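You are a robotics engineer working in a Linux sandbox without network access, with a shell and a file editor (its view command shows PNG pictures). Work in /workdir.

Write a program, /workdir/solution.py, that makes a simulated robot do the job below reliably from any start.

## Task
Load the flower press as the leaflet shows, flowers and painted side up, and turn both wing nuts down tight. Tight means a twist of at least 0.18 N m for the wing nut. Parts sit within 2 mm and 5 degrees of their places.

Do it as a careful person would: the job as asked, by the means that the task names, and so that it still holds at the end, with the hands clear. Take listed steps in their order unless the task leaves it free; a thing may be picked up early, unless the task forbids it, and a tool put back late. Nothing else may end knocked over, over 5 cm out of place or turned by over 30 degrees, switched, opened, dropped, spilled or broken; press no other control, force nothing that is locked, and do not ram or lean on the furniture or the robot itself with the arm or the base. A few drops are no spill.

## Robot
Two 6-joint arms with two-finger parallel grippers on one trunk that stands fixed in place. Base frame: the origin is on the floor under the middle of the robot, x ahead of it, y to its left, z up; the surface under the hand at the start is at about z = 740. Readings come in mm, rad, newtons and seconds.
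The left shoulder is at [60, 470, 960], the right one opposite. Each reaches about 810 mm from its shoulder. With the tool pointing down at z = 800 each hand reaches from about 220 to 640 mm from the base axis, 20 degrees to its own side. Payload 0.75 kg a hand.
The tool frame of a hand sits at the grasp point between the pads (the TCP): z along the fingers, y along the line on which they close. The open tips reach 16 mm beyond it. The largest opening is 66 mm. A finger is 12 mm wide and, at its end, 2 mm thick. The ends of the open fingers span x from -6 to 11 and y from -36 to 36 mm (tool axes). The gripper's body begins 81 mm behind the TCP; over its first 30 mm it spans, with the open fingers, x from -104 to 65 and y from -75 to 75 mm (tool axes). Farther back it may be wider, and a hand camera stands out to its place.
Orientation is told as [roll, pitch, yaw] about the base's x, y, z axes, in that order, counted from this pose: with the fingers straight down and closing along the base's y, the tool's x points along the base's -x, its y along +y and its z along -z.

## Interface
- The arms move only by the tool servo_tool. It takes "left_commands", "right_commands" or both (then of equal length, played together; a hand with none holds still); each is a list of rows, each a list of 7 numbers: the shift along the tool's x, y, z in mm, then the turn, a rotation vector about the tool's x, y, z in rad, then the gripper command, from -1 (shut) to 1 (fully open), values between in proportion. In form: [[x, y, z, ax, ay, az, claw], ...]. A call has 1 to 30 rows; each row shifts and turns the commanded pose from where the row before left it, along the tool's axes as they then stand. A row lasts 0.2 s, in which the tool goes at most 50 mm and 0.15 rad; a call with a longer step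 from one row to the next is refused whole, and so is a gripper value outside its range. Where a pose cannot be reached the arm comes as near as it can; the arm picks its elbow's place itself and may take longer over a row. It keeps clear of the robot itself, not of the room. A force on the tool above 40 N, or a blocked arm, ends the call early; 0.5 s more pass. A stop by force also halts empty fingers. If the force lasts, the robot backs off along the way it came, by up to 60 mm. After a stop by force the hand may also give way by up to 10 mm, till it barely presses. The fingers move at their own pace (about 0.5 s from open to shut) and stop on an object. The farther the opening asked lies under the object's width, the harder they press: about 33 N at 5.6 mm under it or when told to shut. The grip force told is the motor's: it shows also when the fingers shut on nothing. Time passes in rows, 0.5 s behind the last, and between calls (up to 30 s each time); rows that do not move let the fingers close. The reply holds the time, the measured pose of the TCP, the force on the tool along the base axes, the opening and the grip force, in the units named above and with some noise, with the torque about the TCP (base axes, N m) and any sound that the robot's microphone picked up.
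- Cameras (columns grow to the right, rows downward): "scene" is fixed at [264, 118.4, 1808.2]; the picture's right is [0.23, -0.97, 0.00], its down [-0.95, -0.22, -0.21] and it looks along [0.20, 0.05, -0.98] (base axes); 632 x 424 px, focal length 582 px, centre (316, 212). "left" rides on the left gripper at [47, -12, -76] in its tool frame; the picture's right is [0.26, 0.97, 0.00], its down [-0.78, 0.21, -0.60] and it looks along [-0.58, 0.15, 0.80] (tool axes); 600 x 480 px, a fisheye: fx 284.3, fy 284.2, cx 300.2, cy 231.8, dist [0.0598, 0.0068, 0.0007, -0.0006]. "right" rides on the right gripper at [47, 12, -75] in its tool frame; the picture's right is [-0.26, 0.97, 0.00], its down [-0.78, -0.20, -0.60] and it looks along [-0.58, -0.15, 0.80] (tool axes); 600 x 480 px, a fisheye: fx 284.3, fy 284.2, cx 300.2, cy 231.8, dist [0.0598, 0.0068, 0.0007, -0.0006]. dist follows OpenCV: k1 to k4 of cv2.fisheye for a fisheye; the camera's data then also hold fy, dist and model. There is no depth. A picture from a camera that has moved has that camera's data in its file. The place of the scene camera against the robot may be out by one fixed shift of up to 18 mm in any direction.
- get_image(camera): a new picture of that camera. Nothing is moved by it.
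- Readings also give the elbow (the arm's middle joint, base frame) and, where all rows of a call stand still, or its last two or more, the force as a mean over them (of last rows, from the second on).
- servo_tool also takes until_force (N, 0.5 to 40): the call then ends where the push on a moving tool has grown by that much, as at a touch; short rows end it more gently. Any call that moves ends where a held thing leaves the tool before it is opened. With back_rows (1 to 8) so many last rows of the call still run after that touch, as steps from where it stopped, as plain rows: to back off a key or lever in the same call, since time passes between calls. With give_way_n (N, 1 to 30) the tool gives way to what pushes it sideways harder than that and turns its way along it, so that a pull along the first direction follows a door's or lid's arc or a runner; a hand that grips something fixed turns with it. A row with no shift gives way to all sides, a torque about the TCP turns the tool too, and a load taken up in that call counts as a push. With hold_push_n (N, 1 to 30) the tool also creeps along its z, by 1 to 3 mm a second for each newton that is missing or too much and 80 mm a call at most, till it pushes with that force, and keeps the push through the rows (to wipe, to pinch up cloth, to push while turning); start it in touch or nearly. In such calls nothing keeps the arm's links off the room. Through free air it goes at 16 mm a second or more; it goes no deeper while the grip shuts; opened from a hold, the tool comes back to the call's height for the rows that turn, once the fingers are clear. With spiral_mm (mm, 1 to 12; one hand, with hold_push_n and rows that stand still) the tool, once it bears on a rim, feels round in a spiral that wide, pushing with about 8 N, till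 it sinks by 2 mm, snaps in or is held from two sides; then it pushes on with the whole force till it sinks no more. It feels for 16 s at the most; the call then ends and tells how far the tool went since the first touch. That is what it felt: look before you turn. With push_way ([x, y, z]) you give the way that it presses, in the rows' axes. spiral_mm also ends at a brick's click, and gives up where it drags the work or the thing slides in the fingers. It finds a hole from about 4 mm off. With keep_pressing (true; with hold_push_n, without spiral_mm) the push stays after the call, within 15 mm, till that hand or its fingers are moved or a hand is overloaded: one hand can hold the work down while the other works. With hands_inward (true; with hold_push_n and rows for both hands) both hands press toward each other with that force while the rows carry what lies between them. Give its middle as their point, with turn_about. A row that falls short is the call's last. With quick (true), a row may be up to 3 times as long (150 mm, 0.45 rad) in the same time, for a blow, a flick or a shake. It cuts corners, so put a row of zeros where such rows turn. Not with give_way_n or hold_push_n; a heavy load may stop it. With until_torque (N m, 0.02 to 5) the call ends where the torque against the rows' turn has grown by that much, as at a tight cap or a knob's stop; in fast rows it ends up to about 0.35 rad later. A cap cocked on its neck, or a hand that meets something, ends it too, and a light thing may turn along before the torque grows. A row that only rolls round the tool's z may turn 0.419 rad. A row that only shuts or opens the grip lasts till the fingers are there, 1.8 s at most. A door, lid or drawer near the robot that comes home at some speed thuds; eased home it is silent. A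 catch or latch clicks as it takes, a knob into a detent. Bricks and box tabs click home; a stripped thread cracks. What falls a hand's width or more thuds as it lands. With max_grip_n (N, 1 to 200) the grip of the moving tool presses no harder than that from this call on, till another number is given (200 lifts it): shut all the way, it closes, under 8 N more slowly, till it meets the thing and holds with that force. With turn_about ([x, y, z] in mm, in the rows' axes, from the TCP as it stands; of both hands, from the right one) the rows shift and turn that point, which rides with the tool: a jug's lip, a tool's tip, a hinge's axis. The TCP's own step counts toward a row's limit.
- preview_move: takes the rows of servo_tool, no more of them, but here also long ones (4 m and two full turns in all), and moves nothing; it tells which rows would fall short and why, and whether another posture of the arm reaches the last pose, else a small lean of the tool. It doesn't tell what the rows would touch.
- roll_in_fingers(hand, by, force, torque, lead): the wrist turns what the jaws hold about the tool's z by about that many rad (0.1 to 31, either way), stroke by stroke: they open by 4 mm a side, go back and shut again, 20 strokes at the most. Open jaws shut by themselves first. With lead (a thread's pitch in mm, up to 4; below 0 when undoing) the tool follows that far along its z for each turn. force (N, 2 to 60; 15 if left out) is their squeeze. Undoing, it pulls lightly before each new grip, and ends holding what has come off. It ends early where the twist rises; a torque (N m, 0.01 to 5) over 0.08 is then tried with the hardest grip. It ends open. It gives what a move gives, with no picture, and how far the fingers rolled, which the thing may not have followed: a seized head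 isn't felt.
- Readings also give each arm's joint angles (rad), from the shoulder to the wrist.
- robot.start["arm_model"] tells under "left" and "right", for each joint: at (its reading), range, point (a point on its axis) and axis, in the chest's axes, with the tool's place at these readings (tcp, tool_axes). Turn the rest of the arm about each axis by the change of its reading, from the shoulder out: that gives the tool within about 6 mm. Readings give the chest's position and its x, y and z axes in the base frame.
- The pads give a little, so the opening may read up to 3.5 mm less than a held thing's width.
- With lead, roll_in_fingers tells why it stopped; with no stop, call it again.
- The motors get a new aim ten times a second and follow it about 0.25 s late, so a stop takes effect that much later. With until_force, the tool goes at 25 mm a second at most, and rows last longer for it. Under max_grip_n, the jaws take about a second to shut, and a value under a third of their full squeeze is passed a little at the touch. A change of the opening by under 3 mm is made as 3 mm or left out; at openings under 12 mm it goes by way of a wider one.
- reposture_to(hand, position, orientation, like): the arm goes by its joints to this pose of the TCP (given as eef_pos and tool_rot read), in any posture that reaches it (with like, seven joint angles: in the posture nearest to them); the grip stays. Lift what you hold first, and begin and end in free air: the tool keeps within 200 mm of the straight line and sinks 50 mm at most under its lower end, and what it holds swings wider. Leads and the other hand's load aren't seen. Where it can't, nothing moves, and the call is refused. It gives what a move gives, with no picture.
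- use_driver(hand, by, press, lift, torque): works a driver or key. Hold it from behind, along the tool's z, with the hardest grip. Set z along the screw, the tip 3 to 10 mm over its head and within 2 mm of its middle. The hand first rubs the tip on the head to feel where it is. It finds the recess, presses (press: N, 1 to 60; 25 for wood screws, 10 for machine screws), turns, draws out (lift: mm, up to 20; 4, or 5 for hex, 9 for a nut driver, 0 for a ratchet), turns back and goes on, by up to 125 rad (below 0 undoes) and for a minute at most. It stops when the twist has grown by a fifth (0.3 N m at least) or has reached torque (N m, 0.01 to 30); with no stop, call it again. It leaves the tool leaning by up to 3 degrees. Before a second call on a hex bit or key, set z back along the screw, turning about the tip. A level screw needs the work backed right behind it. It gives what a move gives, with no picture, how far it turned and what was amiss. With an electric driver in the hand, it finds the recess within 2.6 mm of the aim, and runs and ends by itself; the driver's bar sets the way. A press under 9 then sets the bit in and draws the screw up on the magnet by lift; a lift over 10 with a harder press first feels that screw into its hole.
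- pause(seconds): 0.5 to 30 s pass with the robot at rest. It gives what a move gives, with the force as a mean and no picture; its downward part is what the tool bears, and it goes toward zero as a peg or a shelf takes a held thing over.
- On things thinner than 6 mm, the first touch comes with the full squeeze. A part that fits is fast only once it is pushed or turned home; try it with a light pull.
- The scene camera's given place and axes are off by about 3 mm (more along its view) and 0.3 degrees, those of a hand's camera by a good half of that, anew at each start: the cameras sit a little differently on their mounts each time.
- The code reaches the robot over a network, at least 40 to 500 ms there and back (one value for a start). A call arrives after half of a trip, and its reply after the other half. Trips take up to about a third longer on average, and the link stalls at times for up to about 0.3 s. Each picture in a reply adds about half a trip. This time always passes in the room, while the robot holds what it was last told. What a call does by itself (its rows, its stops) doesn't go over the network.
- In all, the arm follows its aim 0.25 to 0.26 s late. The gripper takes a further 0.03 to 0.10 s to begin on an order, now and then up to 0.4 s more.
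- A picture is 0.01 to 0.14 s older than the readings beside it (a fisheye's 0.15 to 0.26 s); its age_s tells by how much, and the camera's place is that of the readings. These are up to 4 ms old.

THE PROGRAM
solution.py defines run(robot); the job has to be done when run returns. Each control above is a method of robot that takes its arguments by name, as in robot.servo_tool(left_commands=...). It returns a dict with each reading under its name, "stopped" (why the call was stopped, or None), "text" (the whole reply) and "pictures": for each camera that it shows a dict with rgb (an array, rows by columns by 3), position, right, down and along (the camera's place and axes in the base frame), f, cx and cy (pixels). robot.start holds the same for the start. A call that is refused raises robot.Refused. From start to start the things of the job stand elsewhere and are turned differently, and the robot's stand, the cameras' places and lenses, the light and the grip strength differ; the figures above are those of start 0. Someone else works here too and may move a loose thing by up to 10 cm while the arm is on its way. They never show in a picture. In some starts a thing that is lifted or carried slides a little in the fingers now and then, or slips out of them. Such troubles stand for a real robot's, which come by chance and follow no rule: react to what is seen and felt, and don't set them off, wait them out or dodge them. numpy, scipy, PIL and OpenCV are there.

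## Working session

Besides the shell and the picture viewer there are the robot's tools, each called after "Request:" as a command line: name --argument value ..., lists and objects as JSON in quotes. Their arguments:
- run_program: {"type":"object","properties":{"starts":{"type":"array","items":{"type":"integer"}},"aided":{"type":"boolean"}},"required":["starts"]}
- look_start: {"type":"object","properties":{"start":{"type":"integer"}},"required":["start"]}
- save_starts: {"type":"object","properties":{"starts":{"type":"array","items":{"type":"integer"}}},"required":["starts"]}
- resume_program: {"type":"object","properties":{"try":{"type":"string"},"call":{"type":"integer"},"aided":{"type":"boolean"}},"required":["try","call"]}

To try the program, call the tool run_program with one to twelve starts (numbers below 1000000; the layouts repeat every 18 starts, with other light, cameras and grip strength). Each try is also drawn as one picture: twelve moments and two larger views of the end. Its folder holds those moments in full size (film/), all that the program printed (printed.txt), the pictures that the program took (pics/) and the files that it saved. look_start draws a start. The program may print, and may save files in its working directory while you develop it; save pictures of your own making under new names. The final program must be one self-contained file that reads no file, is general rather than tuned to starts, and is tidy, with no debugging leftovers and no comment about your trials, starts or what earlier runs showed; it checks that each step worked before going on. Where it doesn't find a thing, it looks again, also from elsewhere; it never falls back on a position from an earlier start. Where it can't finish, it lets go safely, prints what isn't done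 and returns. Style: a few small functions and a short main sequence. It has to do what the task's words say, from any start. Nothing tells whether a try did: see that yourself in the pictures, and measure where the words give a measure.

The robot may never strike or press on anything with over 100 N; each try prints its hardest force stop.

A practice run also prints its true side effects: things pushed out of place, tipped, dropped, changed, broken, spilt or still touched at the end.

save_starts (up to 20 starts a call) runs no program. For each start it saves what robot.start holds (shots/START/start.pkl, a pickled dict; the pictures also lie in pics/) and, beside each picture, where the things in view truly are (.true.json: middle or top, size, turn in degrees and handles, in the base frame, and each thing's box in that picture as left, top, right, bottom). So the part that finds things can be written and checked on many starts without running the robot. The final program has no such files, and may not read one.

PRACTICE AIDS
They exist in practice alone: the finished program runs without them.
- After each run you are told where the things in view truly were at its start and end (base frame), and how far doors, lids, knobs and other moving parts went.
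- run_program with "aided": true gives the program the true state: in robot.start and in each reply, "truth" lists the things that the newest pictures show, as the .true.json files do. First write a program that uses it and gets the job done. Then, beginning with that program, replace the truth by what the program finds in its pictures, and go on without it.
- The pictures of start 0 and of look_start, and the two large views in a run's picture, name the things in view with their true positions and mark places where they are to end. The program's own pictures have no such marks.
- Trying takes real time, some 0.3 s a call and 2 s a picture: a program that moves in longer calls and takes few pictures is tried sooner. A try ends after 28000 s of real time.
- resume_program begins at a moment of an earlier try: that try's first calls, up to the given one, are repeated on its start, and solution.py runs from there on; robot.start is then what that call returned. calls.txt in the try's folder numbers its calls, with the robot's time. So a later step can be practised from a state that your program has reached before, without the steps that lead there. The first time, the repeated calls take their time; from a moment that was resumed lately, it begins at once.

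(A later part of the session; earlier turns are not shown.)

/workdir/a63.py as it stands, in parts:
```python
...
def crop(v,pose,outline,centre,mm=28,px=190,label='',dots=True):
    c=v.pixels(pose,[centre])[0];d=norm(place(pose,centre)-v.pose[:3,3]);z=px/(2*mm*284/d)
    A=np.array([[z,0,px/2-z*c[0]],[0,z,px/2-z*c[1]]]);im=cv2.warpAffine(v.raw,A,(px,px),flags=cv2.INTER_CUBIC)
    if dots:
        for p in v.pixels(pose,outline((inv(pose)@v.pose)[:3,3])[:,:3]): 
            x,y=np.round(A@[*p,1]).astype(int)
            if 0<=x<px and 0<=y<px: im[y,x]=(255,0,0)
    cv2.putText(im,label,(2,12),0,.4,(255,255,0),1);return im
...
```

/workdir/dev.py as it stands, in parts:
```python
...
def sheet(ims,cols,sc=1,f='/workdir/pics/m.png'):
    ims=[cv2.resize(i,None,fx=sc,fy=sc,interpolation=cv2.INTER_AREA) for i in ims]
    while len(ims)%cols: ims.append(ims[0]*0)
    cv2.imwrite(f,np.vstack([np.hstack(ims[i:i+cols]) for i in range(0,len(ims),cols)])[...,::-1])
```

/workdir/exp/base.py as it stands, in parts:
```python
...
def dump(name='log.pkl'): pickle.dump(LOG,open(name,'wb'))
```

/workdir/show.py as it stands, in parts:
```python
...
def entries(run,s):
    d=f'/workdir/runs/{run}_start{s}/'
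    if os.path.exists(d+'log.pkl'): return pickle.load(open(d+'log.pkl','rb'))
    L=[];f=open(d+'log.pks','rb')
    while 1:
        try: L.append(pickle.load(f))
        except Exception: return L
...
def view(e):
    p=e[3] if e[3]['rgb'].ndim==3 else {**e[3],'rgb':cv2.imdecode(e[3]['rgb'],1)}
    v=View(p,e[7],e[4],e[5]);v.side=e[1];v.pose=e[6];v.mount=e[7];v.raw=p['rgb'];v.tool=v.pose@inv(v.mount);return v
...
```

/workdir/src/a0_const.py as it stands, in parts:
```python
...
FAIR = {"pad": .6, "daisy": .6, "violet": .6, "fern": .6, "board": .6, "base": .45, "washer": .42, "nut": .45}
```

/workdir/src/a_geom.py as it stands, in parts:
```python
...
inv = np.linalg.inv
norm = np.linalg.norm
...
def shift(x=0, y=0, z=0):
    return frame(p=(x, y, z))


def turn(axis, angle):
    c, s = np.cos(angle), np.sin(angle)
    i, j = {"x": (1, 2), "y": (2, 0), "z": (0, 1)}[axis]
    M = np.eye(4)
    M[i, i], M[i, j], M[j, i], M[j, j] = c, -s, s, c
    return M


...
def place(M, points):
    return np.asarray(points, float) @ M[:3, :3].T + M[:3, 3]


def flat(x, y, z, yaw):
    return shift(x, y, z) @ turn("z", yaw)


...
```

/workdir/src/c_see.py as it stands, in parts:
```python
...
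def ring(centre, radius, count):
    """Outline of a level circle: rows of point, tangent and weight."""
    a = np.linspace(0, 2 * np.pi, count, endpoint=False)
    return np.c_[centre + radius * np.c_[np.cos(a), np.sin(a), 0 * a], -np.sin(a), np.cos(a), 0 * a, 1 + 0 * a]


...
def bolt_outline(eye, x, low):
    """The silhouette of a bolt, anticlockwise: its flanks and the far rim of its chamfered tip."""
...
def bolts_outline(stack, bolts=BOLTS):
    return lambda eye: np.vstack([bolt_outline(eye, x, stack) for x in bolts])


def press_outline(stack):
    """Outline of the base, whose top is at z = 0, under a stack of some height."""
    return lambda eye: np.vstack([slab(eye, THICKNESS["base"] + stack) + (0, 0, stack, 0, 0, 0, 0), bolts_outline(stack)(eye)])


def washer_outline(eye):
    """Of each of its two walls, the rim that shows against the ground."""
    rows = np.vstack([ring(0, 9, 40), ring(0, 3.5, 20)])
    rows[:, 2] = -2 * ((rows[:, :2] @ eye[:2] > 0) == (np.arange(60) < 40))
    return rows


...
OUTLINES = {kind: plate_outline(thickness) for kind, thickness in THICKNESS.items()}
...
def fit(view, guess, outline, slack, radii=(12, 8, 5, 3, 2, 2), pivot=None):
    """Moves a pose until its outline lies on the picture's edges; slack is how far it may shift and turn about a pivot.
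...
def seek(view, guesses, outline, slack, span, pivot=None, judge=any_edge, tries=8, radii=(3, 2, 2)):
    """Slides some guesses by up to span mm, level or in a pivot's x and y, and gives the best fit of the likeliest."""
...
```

```bash
cd /workdir && for s in 110 111 112 114 116 117 119 120 123 125; do echo "=== $s"; awk '/STEP start_nut/{f=1} f' runs/027_start$s/notes.txt | grep -E "^(STEP|bolts|SUNK|TROUBLE|stopped|   started|FOOT|nut )" | sed -e 's/; the commanded pose.*//' -e 's/np.float64//g' | cut -c1-150 | head -24; done
```

```text
=== 110
STEP start_nut -70 t 1240.7 call 606
bolts [ 3.42  1.48 -0.    0.05 -0.05  0.08]
SUNK nut [-0.27] 0.015 [0.7, 1.6, 4.6]
SUNK nut [0.41] 0.026 [0.9, 3.9, 8.8]
stopped right stopped in row 14 (right hand): the held thing left the tool
TROUBLE the nut is not in the fingers
stopped right stopped in row 8 (right hand): the held thing left the tool
TROUBLE the arm was stopped on its way
STEP start_nut -70 t 2284.2 call 1044
bolts [-3.74  0.26 -0.01  0.05 -0.07  0.08]
SUNK nut [-2.66] 0.015 [0.7, 3.5, 6.5]
TROUBLE the nut is not in the fingers
STEP start_nut -70 t 2475.9 call 1132
bolts [ 0.08  1.37 -0.01  0.07  0.06  0.1 ]
SUNK nut [-0.06] 0.015 [-0.5, 0.0, 3.3]
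SUNK nut [2.08] 0.026 [-4.3, -10.6, 2.3]
   started t 2608.8 lag [21.  1.] q5 2.5 Tz 0.01 w 32.6 24.9  
TROUBLE the press is not where it was
stopped right stopped in row 4 (right hand): the force on the tool passed its limit at 61 N (the readings are from after the stop)
stopped right stopped in row 8 (right hand): the force on the tool passed its limit at 48 N (the readings are from after the stop)
STEP start_nut -70 t 3170.5 call 1444
TROUBLE found no way to take a wing nut
STEP start_nut -70 t 3823.7 call 1720
bolts [ 2.21  3.46 -0.01  0.01 -0.04  0.01]
=== 111
STEP start_nut -70 t 1677.0 call 793
bolts [-3.78  0.84 -0.02  0.06 -0.09  0.08]
SUNK nut [-1.8] 0.015 [0.1, 2.1, 6.7]
stopped right stopped in row 15 (right hand): the held thing left the tool
TROUBLE the nut is not in the fingers
STEP start_nut -70 t 2422.1 call 1112
bolts [ 0.99  3.55 -0.01 -0.02 -0.08 -0.02]
stopped left stopped in row 18 (left hand): the held thing left the tool
TROUBLE the arm was stopped on its way
STEP start_nut -70 t 2626.0 call 1199
bolts [ 1.25 -3.42  0.01 -0.01  0.05 -0.03]
SUNK nut [-1.11] 0.015 [2.4, -5.3, 8.3]
stopped left stopped in row 17 (left hand): the held thing left the tool
TROUBLE the nut is not in the fingers
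STEP start_nut -70 t 2927.5 call 1342
TROUBLE the nut is not where it was
STEP start_nut -70 t 3638.5 call 1636
bolts [ 0.93 -3.46 -0.   -0.01 -0.06 -0.02]
SUNK nut [-0.21] 0.015 [2.3, -5.8, 6.0]
stopped left stopped in row 15 (left hand): the held thing left the tool
TROUBLE the nut is not in the fingers
stopped left None ["left hand out of reach, approached as far as the arm can: row 3 (row 3: the arm would meet the robot's body; short by 16.0 mm and 
TROUBLE the arm was stopped on its way
=== 112
STEP start_nut -70 t 1467.4 call 701
bolts [ 3.77  1.36 -0.01  0.07 -0.01  0.1 ]
SUNK nut [-1.12] 0.015 [1.3, -0.8, 2.9]
SUNK nut [2.94] 0.026 [-4.4, -7.2, 1.1]
   started t 1553.5 lag [17.  7.] q5 2.49 Tz 0.06 w 32.4 21.6  
FOOT [-64.99 -10.14  41.75] [([276.0, -3.0, 771.0], 83.0), ([278.0, -67.0, 808.0], -167.0)]
TROUBLE the wing nut missed its bolt
STEP start_nut -70 t 1674.5 call 794
bolts [ 3.84  2.27 -0.01  0.05  0.03  0.08]
TROUBLE the nut is not where it was
STEP start_nut -70 t 1851.2 call 873
bolts [ 3.24  2.33 -0.01  0.04 -0.05  0.07]
SUNK nut [-0.88] 0.015 [-0.7, -1.7, 4.9]
SUNK nut [-0.53] 0.026 [0.0, 0.7, 9.0]
SUNK nut [1.36] 0.036 [0.5, 0.6, 9.6]
   started t 1939.5 lag [16. 15.] q5 2.49 Tz 0.0 w 32.4 22.8  
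TROUBLE the press is not where it was
STEP start_nut -70 t 2194.2 call 1033
bolts [ 3.6   2.01 -0.01  0.01  0.06  0.02]
SUNK nut [-1.08] 0.015 [-3.9, -9.0, 2.6]
SUNK nut [5.86] 0.026 [-1.9, -1.3, 2.5]
   started t 2270.7 lag [22.  9.] q5 2.49 Tz 0.0 w 31.2 22.3  
FOOT [-72.5   -1.56  39.98] [([273.0, -8.0, 771.0], 73.0), ([252.0, -75.0, 810.0], -162.0)]
nut [ 1.2 -3.5 -0.4] in tool [ 0.6  4.8 68.7] -2.65 0.22 [([273.0, -8.0, 771.0], 73.0)]
=== 114
STEP start_nut -70 t 1496.4 call 763
bolts [-1.77  1.55 -0.01  0.05  0.04  0.08]
stopped right stopped in row 17 (right hand): the held thing left the tool
TROUBLE the arm was stopped on its way
STEP start_nut -70 t 2166.9 call 1050
bolts [-3.2   3.84  0.01 -0.04  0.05 -0.06]
SUNK nut [-8.47] 0.015 [-0.1, -7.5, 15.7]
TROUBLE the nut is not in the fingers
STEP start_nut -70 t 2835.1 call 1349
bolts [ 2.91  3.48 -0.   -0.05 -0.02 -0.08]
SUNK nut [-12.24] 0.015 [2.1, -4.5, 16.5]
stopped right stopped in row 18 (right hand): the force on the tool passed its limit at 43 N (the readings are from after the stop)
SUNK nut [-12.26] 0.026 [0.1, -0.8, 1.9]
SUNK nut [-12.06] 0.036 [-2.3, -3.6, 12.8]
TROUBLE the nut did not go onto the press
stopped right None ['right hand out of reach, approached as far as the arm can: row 3 (row 3: joint 2 at its end (1 is at the shoulder); short by 20.0
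STEP start_nut -70 t 3173.9 call 1509
stopped left stopped in row 3 (left hand): the held thing left the tool
TROUBLE the nut did not come up
STEP start_nut -70 t 3786.3 call 1796
bolts [ 3.91  2.99 -0.01  0.04 -0.01  0.06]
SUNK nut [-9.26] 0.015 [-2.9, -6.4, 17.5]
SUNK nut [-12.99] 0.026 [-4.8, -11.2, 22.4]
stopped right stopped in row 26 (right hand): the force on the tool passed its limit at 40 N (the readings are from after the stop)
=== 116
STEP start_nut -70 t 1158.2 call 589
bolts [-3.62  0.82 -0.01  0.06 -0.06  0.09]
TROUBLE the nut is not where it was
STEP start_nut -70 t 1357.8 call 669
bolts [-3.7   0.79 -0.01  0.07 -0.08  0.1 ]
SUNK nut [-0.64] 0.015 [0.9, 4.3, 5.2]
stopped right stopped in row 13 (right hand): the held thing left the tool
TROUBLE the nut is not in the fingers
STEP start_nut -70 t 2054.6 call 966
bolts [-0.59 -3.28  0.   -0.03  0.02 -0.06]
SUNK nut [-3.41] 0.015 [1.4, -6.2, 4.9]
SUNK nut [0.99] 0.026 [-8.8, 20.4, 2.6]
stopped left stopped in row 16 (left hand): the held thing left the tool
TROUBLE the nut is not in the fingers
STEP start_nut -70 t 2693.4 call 1263
TROUBLE the nut is not where it was
STEP start_nut -70 t 3337.9 call 1539
TROUBLE found no way to take a wing nut
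STEP start_nut -70 t 3976.2 call 1811
TROUBLE found no way to take a wing nut
=== 117
STEP start_nut -70 t 1642.1 call 776
bolts [ 3.73  0.62 -0.01  0.04  0.02  0.07]
SUNK nut [-0.71] 0.015 [-2.2, -1.9, 3.4]
SUNK nut [-0.35] 0.026 [-1.6, -0.4, 11.1]
SUNK nut [10.76] 0.036 [-0.1, 1.3, 1.1]
   started t 1781.8 lag [18. 15.] q5 2.49 Tz 0.08 w 26.0 22.7  
TROUBLE the nut is not in the fingers
STEP start_nut -70 t 2455.0 call 1117
bolts [-4.21  3.42 -0.01 -0.07  0.01 -0.11]
SUNK nut [-2.74] 0.015 [3.0, 1.9, 6.6]
SUNK nut [-1.6] 0.026 [0.5, -3.8, 5.9]
TROUBLE the nut is not in the fingers
STEP start_nut -70 t 3278.1 call 1454
TROUBLE found no way to take a wing nut
STEP start_nut -70 t 3938.9 call 1718
TROUBLE the nut is not where it was
STEP start_nut -70 t 4632.9 call 1995
TROUBLE found no way to take a wing nut
STEP start_nut -70 t 5173.3 call 2212
TROUBLE the nut is not where it was
=== 119
STEP start_nut -70 t 1366.3 call 659
bolts [-0.69  1.04 -0.01  0.04  0.03  0.06]
SUNK nut [-1.04] 0.015 [4.7, 9.4, 7.3]
SUNK nut [-0.9] 0.026 [-3.1, -5.6, 7.3]
SUNK nut [3.48] 0.036 [-4.4, -7.3, 4.8]
   started t 1451.1 lag [22.  1.] q5 2.5 Tz 0.04 w 32.5 21.6  
FOOT [-73.32  -0.51  43.57] [([281.0, 3.0, 771.0], -90.0), ([280.0, -67.0, 809.0], -166.0)]
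nut [ 0.3 -0.3  0.3] in tool [-2.2  3.6 73.6] 1.81 0.8 [([282.0, 3.0, 771.0], -90.0), ([281.0, -67.0, 807.0], -166.0)]
STEP start_nut 70 t 1456.9 call 701
bolts [ 3.87  1.52 -0.    0.05  0.11 -0.07]
SUNK nut [-1.32] 0.015 [10.5, 22.9, 7.0]
SUNK nut [-1.46] 0.026 [-6.2, -11.6, 5.2]
SUNK nut [1.86] 0.036 [4.3, 14.3, 9.0]
   started t 1540.8 lag [27. 16.] q5 2.48 Tz 0.0 w 32.5 22.2  
FOOT [70.72 -1.23 47.  ] [([282.0, 3.0, 771.0], -90.0), ([282.0, 75.0, 811.0], 20.0), ([281.0, -67.0, 807.0], -166.0)]
nut [-5.  -4.2  0.3] in tool [-5.1 -1.9 83.3] 3.1 0.29 [([282.0, 3.0, 771.0], -90.0), ([281.0, -67.0, 807.0], -166.0)]
TROUBLE the wing nut is not on its bolt
STEP tighten -70 t 1604.1 call 774
nut [-0.3  0.5  0.1] in tool [-1.2 -1.1 46.2] 1.81 0.75 [([282.0, 3.0, 771.0], -90.0), ([281.0, -67.0, 807.0], -166.0)]
nut [-0.   0.4  0.4] in tool [-1.6  1.1 19.6] -1.96 0.61 [([282.0, 3.0, 771.0], -91.0), ([281.0, -67.0, 807.0], -22.0)]
nut [-0.   0.4  0.3] in tool [-1.2  0.9 19.8] -1.94 0.62 [([281.0, 3.0, 771.0], -91.0), ([280.0, -67.0, 806.0], 159.0)]
nut [0.  0.4 0.5] in tool [ 0.4  0.1 19. ] -1.9 0.58 [([281.0, 3.0, 771.0], -91.0), ([280.0, -67.0, 806.0], -18.0)]
nut [0.1 0.4 0.4] in tool [-1.2  0.1 19.7] -1.86 0.52 [([281.0, 3.0, 771.0], -91.0), ([279.0, -67.0, 805.0], 164.0)]
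nut [0.  0.6 0.6] in tool [ 0.6  0.2 19.1] -1.94 0.61 [([281.0, 3.0, 771.0], -91.0), ([279.0, -67.0, 805.0], -21.0)]
=== 120
STEP start_nut -70 t 1738.7 call 819
bolts [-3.43 -0.69 -0.01  0.06 -0.04  0.1 ]
SUNK nut [-0.44] 0.015 [-3.5, -8.0, 0.8]
SUNK nut [-0.37] 0.026 [-0.6, -3.0, 8.5]
SUNK nut [6.2] 0.036 [-5.3, -12.2, 3.7]
stopped right stopped in row 25 (right hand): the held thing left the tool
   started t 1823.5 lag [23.  0.] q5 -0.08 Tz 0.01 w 15.1 26.8 stopped in row 25 (right hand): the held thing left the tool; the comm 
TROUBLE the nut is not in the fingers
STEP start_nut -70 t 1947.6 call 911
bolts [-3.72  0.55 -0.01  0.05 -0.05  0.08]
SUNK nut [-1.1] 0.015 [3.8, 7.7, 8.3]
TROUBLE the nut is not in the fingers
STEP start_nut -70 t 2579.6 call 1193
bolts [ 3.12 -0.06 -0.01  0.07 -0.02  0.11]
SUNK nut [-0.4] 0.015 [-0.9, -2.5, 3.9]
SUNK nut [-0.15] 0.026 [-6.1, -9.3, 6.4]
TROUBLE the nut is not in the fingers
STEP start_nut -70 t 2927.2 call 1353
TROUBLE the nut is not where it was
STEP start_nut -70 t 3510.3 call 1607
bolts [-3.82  1.17 -0.01  0.16 -0.15  0.25]
SUNK nut [0.71] 0.015 [-3.1, -3.1, 1.5]
SUNK nut [2.13] 0.026 [-2.1, -0.6, 6.6]
   started t 3586.0 lag [23.  3.] q5 2.5 Tz 0.11 w 32.6 26.9  
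=== 123
STEP start_nut -70 t 1499.3 call 745
bolts [ 2.32 -2.97  0.01 -0.08 -0.04 -0.13]
SUNK nut [-0.89] 0.015 [-5.3, 14.0, 1.9]
SUNK nut [2.43] 0.026 [-4.2, 10.6, 4.6]
   started t 1574.5 lag [19.  7.] q5 2.49 Tz 0.07 w 32.5 22.1  
FOOT [-69.09   0.27  44.47] [([262.0, 44.0, 771.0], 88.0), ([260.0, -26.0, 807.0], 59.0)]
nut [0.8 0.1 0.5] in tool [ 3.3 -0.1 67.8] 2.6 0.83 [([262.0, 44.0, 771.0], 88.0), ([260.0, -26.0, 807.0], 59.0)]
STEP start_nut 70 t 1580.2 call 788
bolts [-0.   -3.59 -0.    0.02 -0.01 -0.03]
SUNK nut [-0.53] 0.015 [0.4, -3.4, 4.5]
stopped left stopped in row 13 (left hand): the held thing left the tool
TROUBLE the nut is not in the fingers
STEP start_nut 70 t 1823.3 call 905
TROUBLE the nut is not where it was
STEP start_nut 70 t 2014.0 call 994
TROUBLE the nut is not where it was
stopped right stopped in row 3 (left hand): the held thing left the tool
TROUBLE the arm was stopped on its way
STEP start_nut 70 t 2314.0 call 1135
TROUBLE the nut is not where it was
STEP start_nut 70 t 2961.0 call 1416
TROUBLE found no way to take a wing nut
=== 125
STEP start_nut -70 t 2850.2 call 1202
TROUBLE the nut is not where it was
STEP start_nut -70 t 3015.7 call 1267
stopped left None ["left hand out of reach, approached as far as the arm can: row 5 (row 5: the arm would meet the robot's body; short by 8.0 mm and 0
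bolts [ 2.43  3.21 -0.    0.03 -0.05  0.03]
SUNK nut [-1.48] 0.015 [-0.6, 1.7, 3.0]
SUNK nut [-1.39] 0.026 [-3.5, 7.2, 6.1]
TROUBLE the nut is not in the fingers
STEP start_nut -70 t 3845.5 call 1618
bolts [ 0.69  0.35 -0.01  0.03 -0.16  0.04]
SUNK nut [-1.7] 0.015 [-0.7, -0.3, 4.1]
SUNK nut [-0.91] 0.026 [0.3, -3.0, 4.5]
SUNK nut [-0.26] 0.036 [3.3, -10.9, 10.5]
TROUBLE the nut did not go onto the press
STEP start_nut -70 t 4240.9 call 1784
TROUBLE the nut is not where it was
STEP start_nut -70 t 4926.3 call 2063
bolts [1.73 3.22 0.01 0.04 0.09 0.05]
SUNK nut [-5.22] 0.015 [-5.4, 17.5, 4.2]
SUNK nut [-4.52] 0.026 [-1.7, 3.8, 10.3]
SUNK nut [-1.95] 0.036 [-5.6, 13.4, 9.2]
TROUBLE the nut did not go onto the press
STEP start_nut -70 t 5663.1 call 2373
bolts [ 3.38 -2.68 -0.   -0.08  0.02 -0.13]
```

```bash
cd /workdir && cat > a92.py <<'E'
from a63 import *
S27=[108,110,111,112,114,116,117,119,120,121,123,125]
def bolt_fits(run,starts,step):
    for s in starts:
        last=None;n='';cur='';T=None
        for e in entries(run,s):
            if e[0]=='truth': T=e[1]
            if e[0]=='pic': last=e
            if e[0]=='note':
                n=e[1]
                if n.startswith('STEP'): cur=n
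            if e[0]=='fit' and n.startswith('bolts') and cur.split()[1]==step:
                yield s,cur,last,e,n,T; n=''
if __name__=='__main__':
    ims=[];D=[]
    for s,cur,e,f,n,T in bolt_fits('027',S27,sys.argv[1]):
        b=int(cur.split()[2]);v=view(e)
        D.append((s,b,e,f[2],T))
        ims.append(crop(v,f[2],bolts_outline(37,[b]),(b,0,44),16,230,f'{s} {n[6:20]}'))
    pickle.dump(D,open(f'bolts_{sys.argv[1]}.pkl','wb'))
    print(len(ims));sheet(ims[:30],6,1)
E
python a92.py start_nut
```

```text
35
```

View /workdir/pics/m.png

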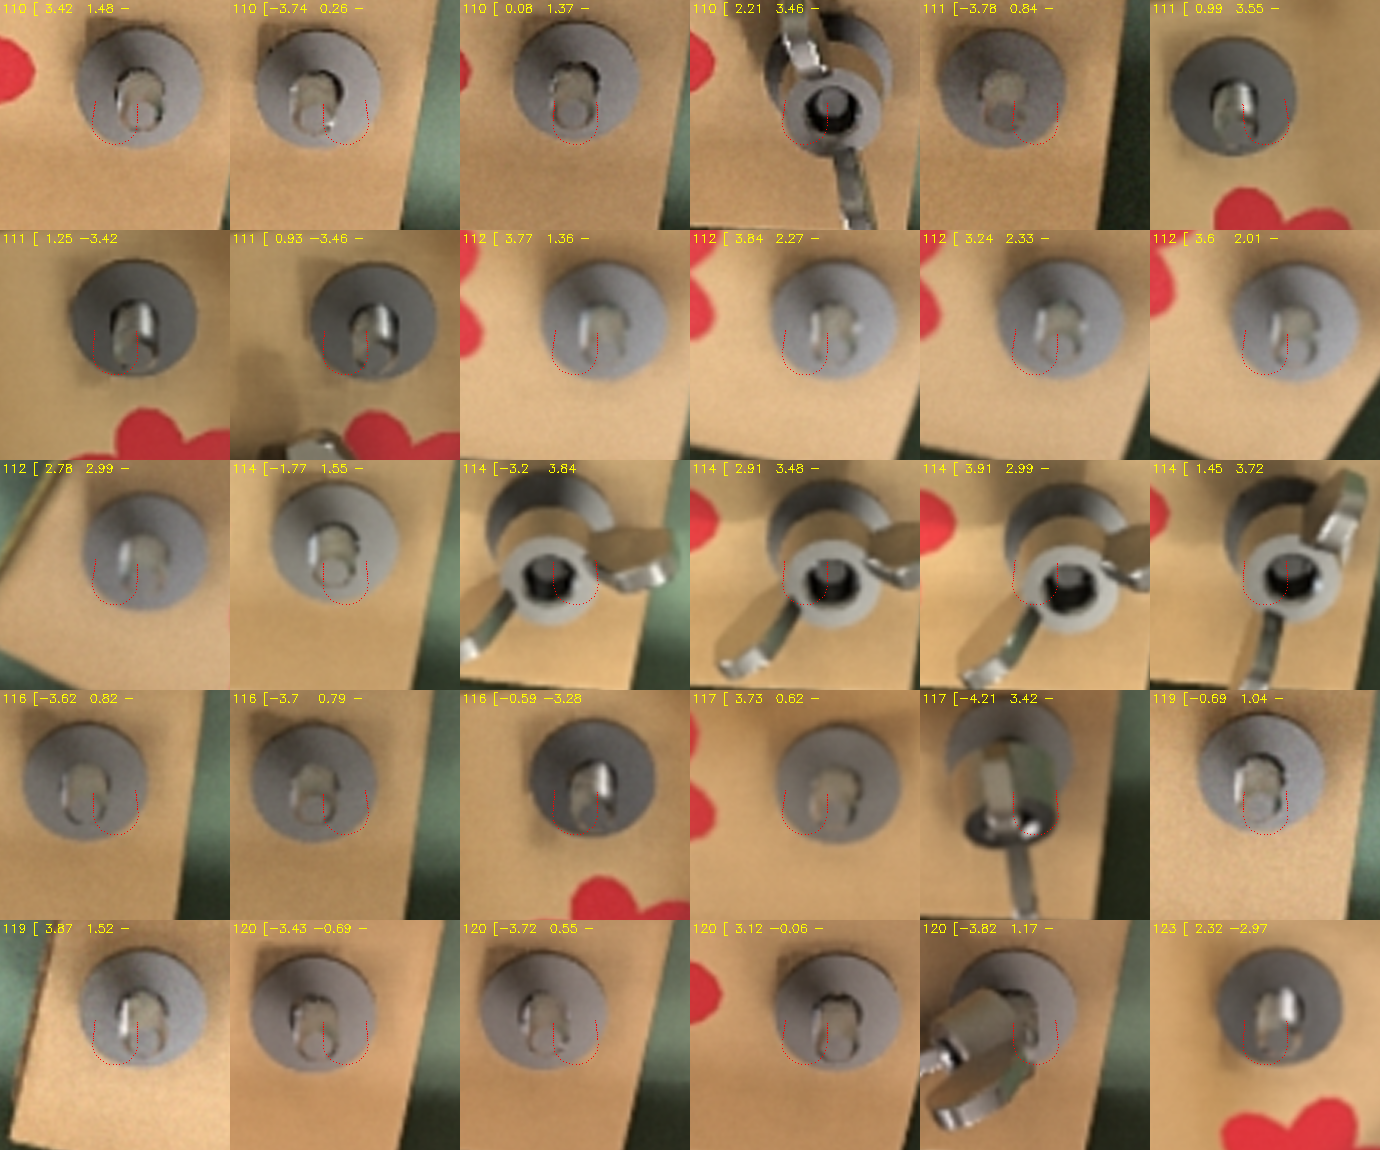

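```bash
cd /workdir && cat > a93.py <<'E'
from a92 import *
import re
ims=[];D=[]
for s in S27:
    last=None;n='';T=None;k=0
    for e in entries('027',s):
        if e[0]=='truth': T=e[1];call=e[2]
        if e[0]=='pic': last=e
        if e[0]=='note':
            n=e[1]
            if n.startswith('plan'): k=0
        if e[0]=='fit' and n.startswith(('refit nut','refit washer')):
            m=float(n.split()[-1]);kind=n.split()[1];k+=1
            D.append((s,call,k,kind,last,e[2],m,n,T))
            if m<FAIR[kind]+.03:
                t=[(x['name'][:6],x['centre']) for x in T if kind in x['name'] and norm(np.array(x['centre'][:2])-e[2][:2,3])<40]
                print(s,call,k,n,e[2][:3,3].round(1),round(e[2][2,2],2),t)
                ims.append(crop(view(last),e[2],OUTLINES[kind],(0,0,9 if kind=='nut' else 0),30,230,f'{s} {call} #{k} {m}'))
            n=''
pickle.dump(D,open('refits.pkl','wb'))
print(len(D),len(ims));sheet(ims[:30],6,1)
E
python a93.py
```

```text
108 1045 2 refit washer [-0.07 -0.39  0.17  1.08  4.99  0.77] 0.41 [439.5 196.9 752.4] 0.62 [('washer', [438.0, 198.0, 755.0]), ('washer', [437.0, 220.0, 747.0])]
108 1346 2 refit washer [ -0.05   0.32   0.23 -15.61   4.76 -20.26] 0.43 [441.3 197.7 750.3] 0.83 [('washer', [438.0, 198.0, 755.0]), ('washer', [437.0, 220.0, 747.0])]
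111 118 1 refit nut [  0.     1.8    3.59 -89.06  15.28 339.9 ] 0.37 [610.9 740.8 746.7] -0.0 []
111 175 1 refit nut [-2.51  5.24  4.36 -1.79 -0.28 -0.41] 0.17 [609.9 747.9 750. ] -0.49 []
111 1348 1 refit nut [   0.25   -2.53   -0.46   84.23   13.34 -293.11] 0.18 [601.1 743.8 749.9] -0.5 []
112 97 1 refit nut [  0.37  -0.87  -0.83 -11.44 -11.7   -6.63] 0.46 [362.4 189.  750.2] -0.47 [('wing n', [361.0, 196.0, 747.0])]
112 99 2 refit nut [  0.02   1.98  -0.43  60.2  -10.42 366.36] 0.46 [361.3 187.3 750.4] -0.47 [('wing n', [361.0, 196.0, 747.0])]
112 809 2 refit nut [  5.     0.29  -0.01  -0.    -0.   340.  ] 0.0 [ 382.9 -136.6  740. ] 1.0 []
112 1227 1 refit nut [ -0.04  -3.59  -1.76 -21.12  -2.85  -1.13] 0.34 [713.  318.5 747. ] 0.02 []
114 209 2 refit nut [-0.41  0.4   0.34 -1.82 -7.43  0.14] 0.47 [384.9  -4.8 750.2] -0.47 [('wing n', [386.0, 4.0, 747.0])]
116 602 1 refit nut [   5.19   -2.67    0.03    0.      0.   -340.  ] 0.0 [ 297.  -175.2  739.9] 1.0 []
116 1269 1 refit nut [ -0.    -0.54  -8.75 -14.39  -0.55   3.47] 0.23 [ 705.5 -725.   747. ] -0.0 []
117 1725 1 refit nut [  -0.45    6.46    0.89   16.74   -3.13 -335.16] 0.17 [644.7 739.5 749.7] -0.48 []
117 2218 1 refit nut [   0.05    0.2     8.1   -18.26   -8.06 -339.22] 0.28 [640.9 732.  747.1] 0.01 []
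119 582 2 refit washer [ 2.05  0.82 -1.34 -7.34  1.01 -9.46] 0.35 [420.  233.9 750.4] 0.82 [('washer', [422.0, 236.0, 755.0]), ('washer', [415.0, 257.0, 747.0])]
120 1358 1 refit nut [-0.01  7.19 -0.26 -3.03 -0.18  0.58] 0.03 [ 701.7 -584.   746.8] -0.0 []
120 2006 1 refit nut [  0.01  -4.39  -3.54  27.81  -3.22 339.72] 0.2 [308.5  73.2 746.8] -0.0 []
120 2073 1 refit nut [ -0.02  -6.58  -1.07  -0.81  -0.42 340.45] 0.07 [ 693.8 -575.6  746.9] 0.0 []
121 453 1 refit washer [ 6.87  1.66 -4.79  6.58  1.26  8.28] 0.4 [538.8 103.  750.2] 0.82 [('washer', [534.0, 101.0, 755.0]), ('washer', [540.0, 122.0, 747.0])]
121 555 1 refit washer [ 1.91 -4.96 -1.3   2.02 -0.29  2.58] 0.34 [524.7 102.6 750.3] 0.82 [('washer', [534.0, 101.0, 755.0]), ('washer', [540.0, 122.0, 747.0])]
121 617 2 refit washer [ -1.29   0.17   1.23 -18.05   5.16 -22.92] 0.43 [528.8 107.  750.5] 0.82 [('washer', [534.0, 101.0, 755.0]), ('washer', [540.0, 122.0, 747.0])]
123 260 1 refit nut [ -0.14   0.53  -0.1  -10.79  -7.88  -7.01] 0.45 [337.6 359.8 750.1] -0.48 [('wing n', [329.0, 367.0, 747.0])]
123 911 1 refit nut [  -0.      0.62   -0.89   25.69  -11.12 -339.86] 0.4 [ 668.8 -177.1  747.1] 0.03 []
123 1000 1 refit nut [ -0.01   4.67  -0.62 -25.52 -12.11 342.42] 0.4 [ 664.5 -177.7  747.1] 0.03 []
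123 1140 1 refit nut [ -0.05   1.57  -0.82  -1.04  -1.68 348.3 ] 0.31 [ 661.6 -177.2  747. ] 0.02 []
125 116 1 refit nut [  1.2    4.78  -2.16  -0.     0.   340.  ] 0.0 [334.3  -7.3 750.1] -0.49 []
125 381 1 refit nut [  0.01   2.75   5.85  19.65  -0.15 339.29] 0.2 [ 420.4 -644.4  747.2] -0.0 []
125 967 2 refit washer [ 0.67  0.37 -0.48  4.99  1.16  6.29] 0.41 [401.2  86.6 750.2] 0.82 [('washer', [399.0, 80.0, 755.0]), ('washer', [402.0, 102.0, 747.0])]
125 1113 1 refit washer [  2.6    2.26  -1.86  -9.69   1.97 -12.62] 0.35 [400.1  88.1 750.2] 0.83 [('washer', [399.0, 80.0, 755.0]), ('washer', [402.0, 102.0, 747.0])]
125 1208 1 refit nut [ 0.   -1.22 -2.88 21.1   7.83 -0.77] 0.2 [ 274.5 -645.2  747.1] -0.01 []
125 1789 1 refit nut [  0.03  -2.42   0.27 -19.43   4.8    0.45] 0.24 [ 279.  -646.1  747.1] -0.01 []
233 31
```

View /workdir/pics/m.png

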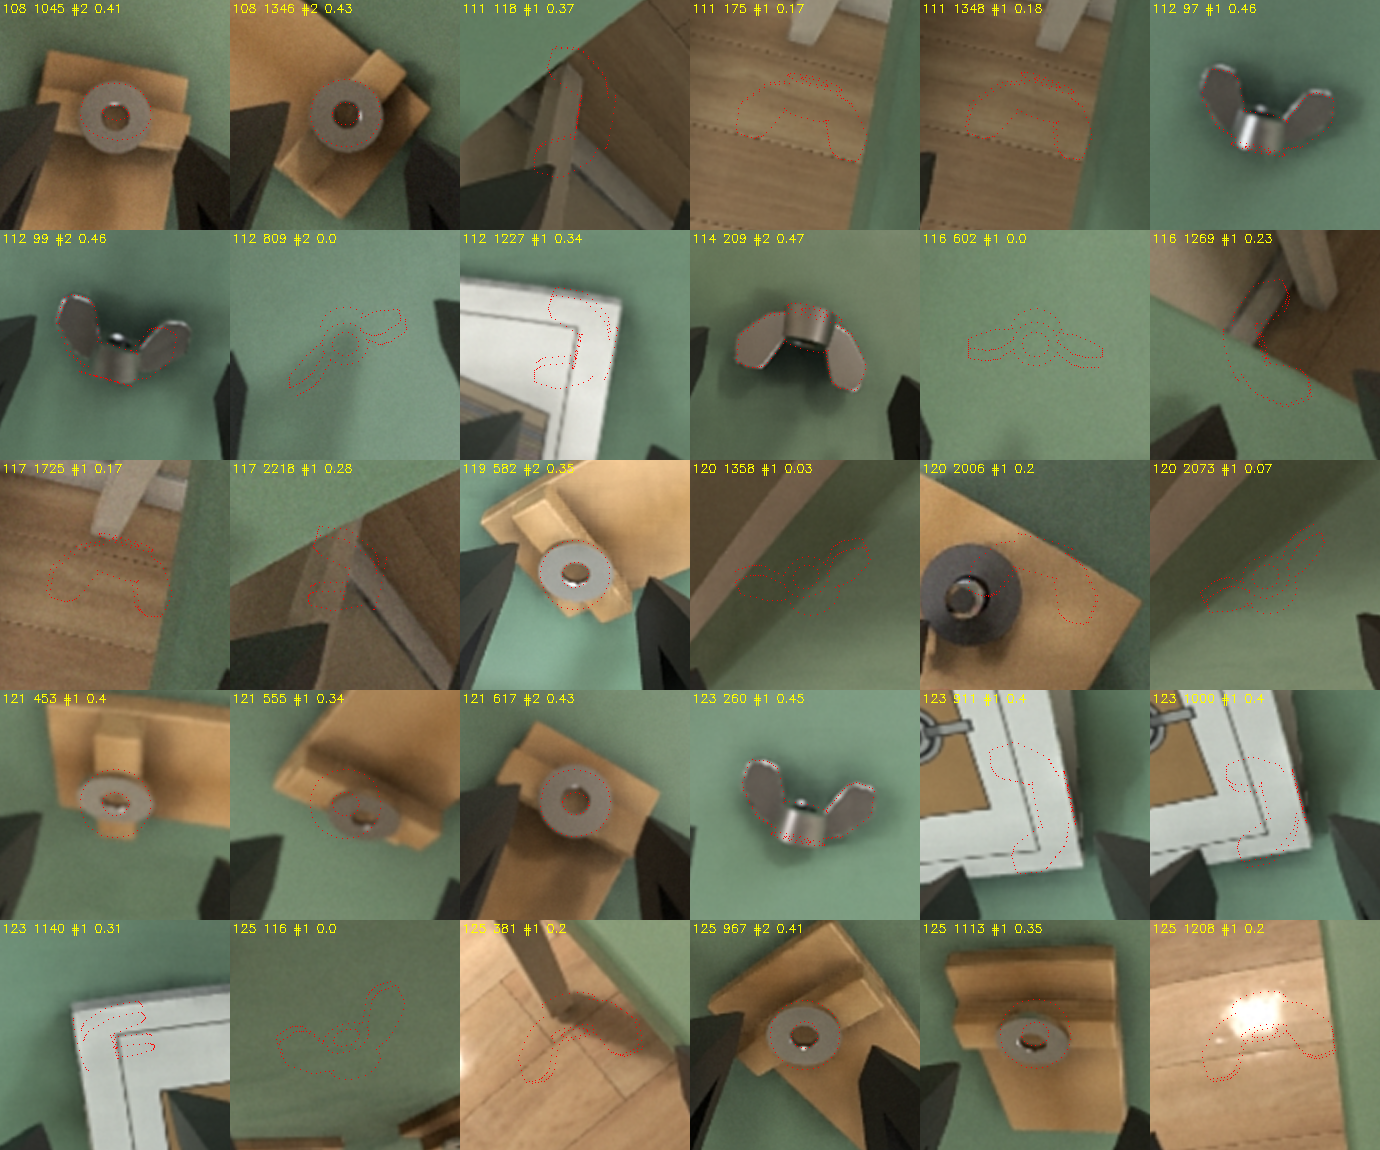

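```bash
cd /workdir
cat > a94.py <<'E'
from a92 import *
D=pickle.load(open('bolts_start_nut.pkl','rb'))
ims=[]
for i,(s,b,e,pose,T) in enumerate(D):
    if any('nut' in t['name'] and t['centre'][2]>785 and norm(np.array(t['centre'][:2])-place(pose,(b,0,0))[:2])<20 for t in T): continue
    v=view(e)
    p0,_,m0=seek(v,[pose@turn('z',y) for y in (0,-.02,.02)],press_outline(37),(5,5,1.5,.003,.003,.05),9,radii=(5,3,2,2))
    seat=p0@shift(b,0,39)
    w,_,m1=seek(v,[seat],lambda eye:washer_outline(eye)[:40],(1,1,1.5,.003,.003,.01),4)
    w2,_,m1b=seek(v,[seat],lambda eye:washer_outline(eye)[:40],(1,1,.1,.003,.003,.01),4)
    p1=w2@shift(-b,0,-39)
    p2,_,m2=seek(v,[p1],bolts_outline(39,[b]),(.4,.4,.1,.001,.001,.001),.8,tries=1,radii=(2,2))
    print(s,b,'press %.2f'%m0,'z',(p0[2,3]-754).round(1),'washer free',(inv(seat)@w)[:3,3].round(1),'%.2f'%m1,'fixed',(inv(seat)@w2)[:2,3].round(1),'%.2f'%m1b,'bolt',(place(inv(p1)@p2,(b,0,0))-(b,0,0)).round(1),'%.2f'%m2)
    ims.append(crop(v,p2,lambda eye:np.vstack([bolt_outline(eye,b,39)[::2],ring((b,0,48),2,12)]),(b,0,44),11,230,f'{s} {m2:.2f}'))
sheet(ims[:30],6,1)
E
python a94.py
```

```text
110 -70 press 0.79 z 1.4 washer free [ 0.5 -0.4 -0.2] 0.79 fixed [ 0.5 -0.5] 0.81 bolt [-0.3  0.2 -0. ] 0.75
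110 -70 press 0.68 z 1.3 washer free [ 0.1 -0.6 -0.3] 0.81 fixed [ 0.1 -0.7] 0.81 bolt [ 0.4  0.4 -0. ] 0.56
110 -70 press 0.67 z 1.2 washer free [ 0.2 -1.1 -0.5] 0.83 fixed [ 0.2 -1.3] 0.83 bolt [ 0.2  0.7 -0. ] 0.56
111 -70 press 0.76 z 1.0 washer free [ 1.   0.1 -0.5] 0.83 fixed [ 0.9 -0.1] 0.83 bolt [-0.6 -0.3 -0. ] 0.80
111 -70 press 0.71 z 1.5 washer free [ 0.5 -0.7 -0.2] 0.83 fixed [ 0.4 -0.7] 0.83 bolt [1.  0.1 0. ] 0.35
111 -70 press 0.69 z 1.3 washer free [ 0.6 -0.7 -0.2] 0.79 fixed [ 0.5 -0.7] 0.79 bolt [1.1 0.1 0. ] 0.47
111 -70 press 0.69 z 1.6 washer free [-1.3  0.6  0.1] 0.83 fixed [-1.3  0.6] 0.83 bolt [ 1. -0.  0.] 0.48
112 -70 press 0.83 z 0.1 washer free [ 0.1 -0.1 -0.3] 0.83 fixed [ 0.1 -0.2] 0.83 bolt [-0.5  1.2  0. ] 0.34
112 -70 press 0.80 z 0.1 washer free [ 0.4  0.1 -0. ] 0.77 fixed [0.6 0.1] 0.79 bolt [-0.5  0.9  0. ] 0.42
112 -70 press 0.79 z 0.4 washer free [ 0.4  0.4 -0.5] 0.83 fixed [0.4 0.2] 0.83 bolt [-0.4  0.9  0. ] 0.32
112 -70 press 0.80 z -0.2 washer free [ 0.4 -0.4 -0.6] 0.83 fixed [ 0.5 -0.7] 0.81 bolt [-0.6  0.8  0. ] 0.40
112 70 press 0.66 z -0.5 washer free [-0.5  0.8 -0.1] 0.83 fixed [-0.5  0.7] 0.83 bolt [-0.7  1.   0. ] 0.39
114 -70 press 0.77 z -0.0 washer free [-0.  -0.2 -0.4] 0.83 fixed [-0.  -0.4] 0.83 bolt [-0.1  0.8 -0. ] 0.38
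116 -70 press 0.76 z 1.8 washer free [ 0.6  0.3 -0.4] 0.83 fixed [0.6 0.2] 0.83 bolt [-0.3  1.  -0. ] 0.24
116 -70 press 0.78 z 1.4 washer free [0.7 0.1 0.1] 0.83 fixed [0.7 0.2] 0.83 bolt [-0.1 -0.2 -0. ] 0.61
116 -70 press 0.72 z -0.4 washer free [-1.4 -0.8 -0.8] 0.83 fixed [-1.7 -0.8] 0.83 bolt [1.  0.1 0. ] 0.42
117 -70 press 0.86 z 0.0 washer free [-0.8  0.1  0.1] 0.83 fixed [-0.7  0.2] 0.83 bolt [0.6 1.  0. ] 0.36
119 -70 press 0.75 z 0.2 washer free [ 0.  -0.8 -0.4] 0.75 fixed [ 0.  -0.9] 0.75 bolt [0. 1. 0.] 0.38
119 70 press 0.77 z -0.7 washer free [ 0.6 -0.9  0.2] 0.83 fixed [ 0.6 -0.8] 0.83 bolt [-0.4  0.7  0. ] 0.46
120 -70 press 0.73 z 0.7 washer free [ 1.1 -0.6 -0.5] 0.83 fixed [ 1.1 -0.8] 0.83 bolt [-0.7  0.5 -0. ] 0.52
120 -70 press 0.79 z 0.5 washer free [ 0.8  0.1 -0.1] 0.83 fixed [0.9 0.1] 0.83 bolt [-0.9  1.   0. ] 0.40
120 -70 press 0.78 z 0.2 washer free [-1.  -1.9  0.1] 0.83 fixed [-1.  -1.9] 0.83 bolt [-0.1  1.   0. ] 0.47
123 -70 press 0.71 z 0.6 washer free [ 1.5 -0.9 -0.8] 0.83 fixed [ 1.1 -0.9] 0.83 bolt [ 1.2 -0.2  0. ] 0.53
123 70 press 0.76 z 0.7 washer free [ 0.8  1.1 -0.6] 0.83 fixed [0.5 1. ] 0.83 bolt [ 1.2 -0.4  0. ] 0.44
125 -70 press 0.74 z -0.4 washer free [ 0.9 -0.6  0.1] 0.83 fixed [ 1.  -0.7] 0.83 bolt [-1.  -0.6 -0. ] 0.56
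```

View /workdir/pics/m.png

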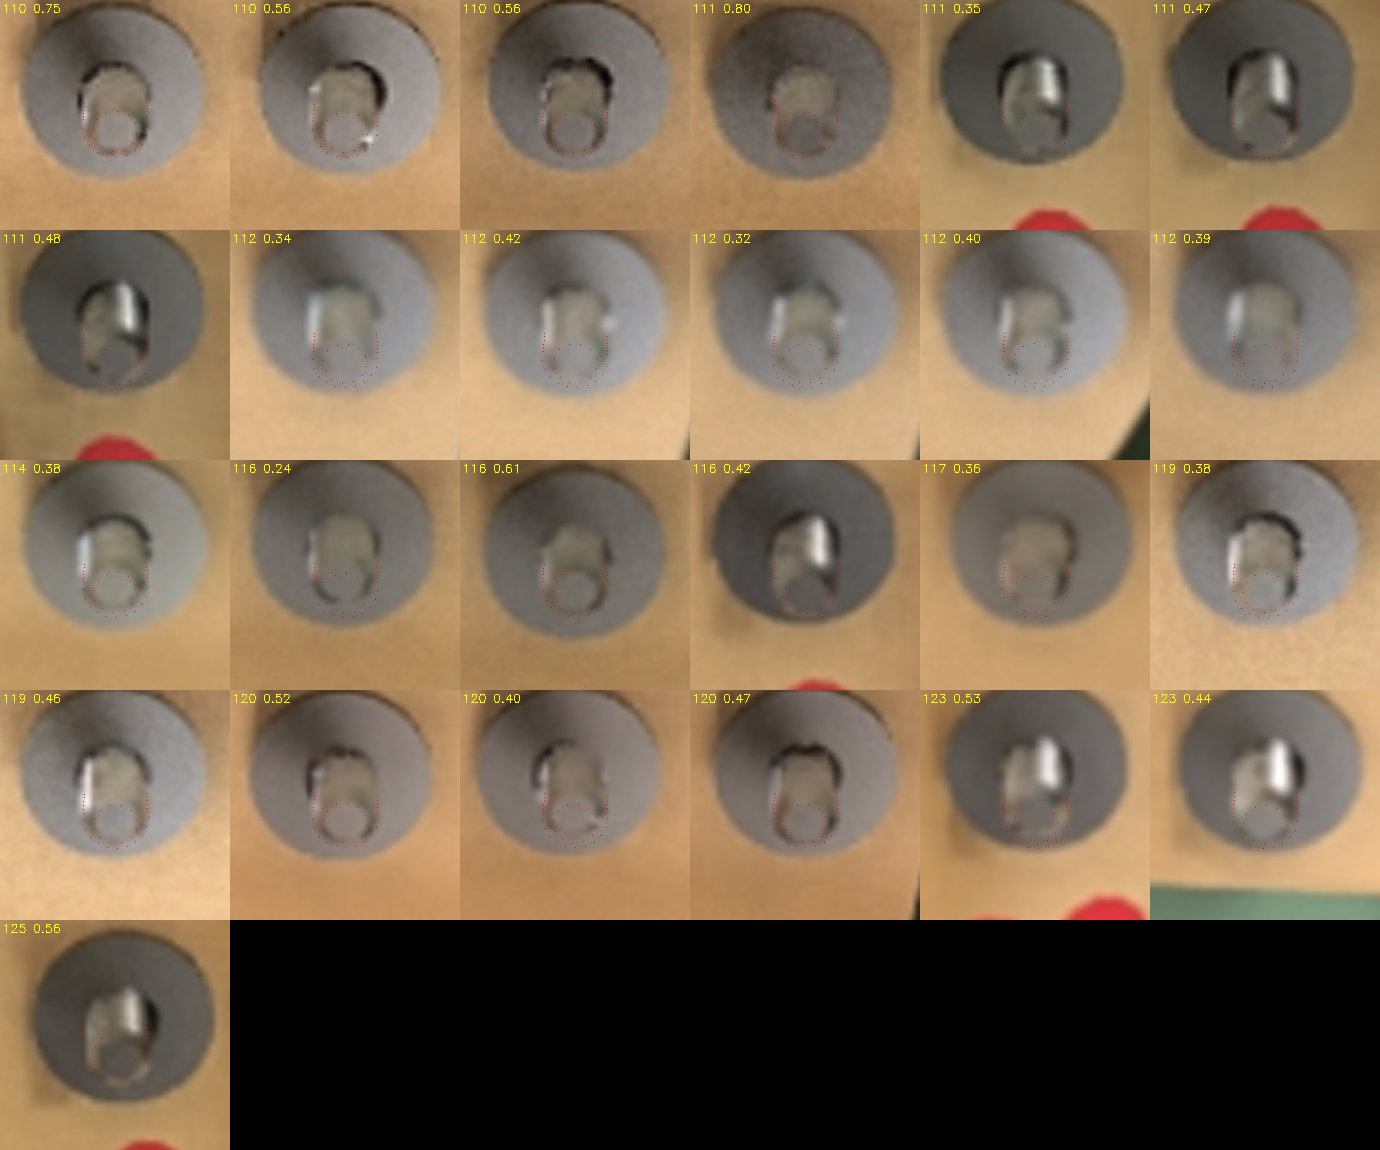

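```bash
cd /workdir && cat > a95.py <<'E'
from a92 import *
D=pickle.load(open('bolts_start_nut.pkl','rb'))
ims=[]
for i,(s,b,e,pose,T) in enumerate(D):
    if any('nut' in t['name'] and t['centre'][2]>785 and norm(np.array(t['centre'][:2])-place(pose,(b,0,0))[:2])<20 for t in T): continue
    v=view(e)
    p0,_,m0=seek(v,[pose@turn('z',y) for y in (0,-.02,.02)],press_outline(37),(5,5,1.5,.003,.003,.05),9,radii=(5,3,2,2))
    seat=p0@shift(b,0,39)
    w,_,m1=seek(v,[seat],lambda eye:washer_outline(eye)[:40],(1,1,1.5,.003,.003,.01),4)
    p1=w@shift(-b,0,-39)
    p2,_,m2=fit(v,p1,bolts_outline(37,[b]),(.25,.25,.01,1e-4,1e-4,1e-4),(2,2,2))
    p3,_,m3=fit(v,p1,lambda eye:np.vstack([bolt_outline(eye,b,37),ring((b,0,48),2,20)]),(.25,.25,.01,1e-4,1e-4,1e-4),(2,2,2))
    away=place(p1,(b,0,0))-v.pose[:3,3];F=flat(0,0,0,np.arctan2(away[1],away[0]))
    d=lambda p:place(inv(F),place(p,(b,0,48))-place(p1,(b,0,48)))[:2].round(2)
    print(s,b,'bolt',d(p2),'%.2f'%m2,'with flat',d(p3),'%.2f'%m3)
    ims.append(crop(v,p3,lambda eye:np.vstack([bolt_outline(eye,b,39)[::2],ring((b,0,48),2,12)]),(b,0,44),9,230,f'{s} {m3:.2f}'))
sheet(ims[:24],6,1)
E
python a95.py
```

```text
110 -70 bolt [0.12 0.24] 0.70 with flat [0.15 0.27] 0.64
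110 -70 bolt [ 0.15 -0.11] 0.46 with flat [ 0.26 -0.2 ] 0.56
110 -70 bolt [ 0.01 -0.  ] 0.56 with flat [ 0.24 -0.07] 0.48
111 -70 bolt [-0.12  0.37] 0.64 with flat [-0.03  0.34] 0.53
111 -70 bolt [0.08 0.19] 0.37 with flat [0.07 0.17] 0.38
111 -70 bolt [-0.02  0.11] 0.59 with flat [0.15 0.13] 0.54
111 -70 bolt [ 0.15 -0.03] 0.50 with flat [ 0.16 -0.03] 0.50
112 -70 bolt [0.14 0.04] 0.52 with flat [0.16 0.04] 0.42
112 -70 bolt [0.09 0.05] 0.63 with flat [0.15 0.02] 0.54
112 -70 bolt [0.1  0.06] 0.61 with flat [0.13 0.05] 0.54
112 -70 bolt [0.11 0.08] 0.62 with flat [0.16 0.1 ] 0.60
112 70 bolt [ 0.11 -0.01] 0.46 with flat [0.16 0.02] 0.34
114 -70 bolt [ 0.17 -0.07] 0.59 with flat [ 0.25 -0.09] 0.55
116 -70 bolt [-0.12  0.01] 0.64 with flat [-0.12 -0.02] 0.60
116 -70 bolt [-0.15  0.03] 0.77 with flat [-0.09  0.  ] 0.71
116 -70 bolt [0.1  0.06] 0.45 with flat [0.1  0.05] 0.37
117 -70 bolt [ 0.05 -0.41] 0.50 with flat [ 0.22 -0.33] 0.52
119 -70 bolt [ 0.13 -0.12] 0.31 with flat [ 0.1  -0.04] 0.33
119 70 bolt [0.19 0.12] 0.58 with flat [0.12 0.1 ] 0.64
120 -70 bolt [0.13 0.4 ] 0.54 with flat [0.05 0.29] 0.49
120 -70 bolt [0.04 0.36] 0.64 with flat [0.06 0.43] 0.62
120 -70 bolt [0.06 0.21] 0.55 with flat [0.34 0.03] 0.42
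123 -70 bolt [ 0.16 -0.07] 0.48 with flat [ 0.15 -0.1 ] 0.47
123 70 bolt [-0.06 -0.26] 0.51 with flat [ 0.01 -0.28] 0.44
125 -70 bolt [ 0.1  -0.33] 0.62 with flat [-0.   -0.34] 0.61
```

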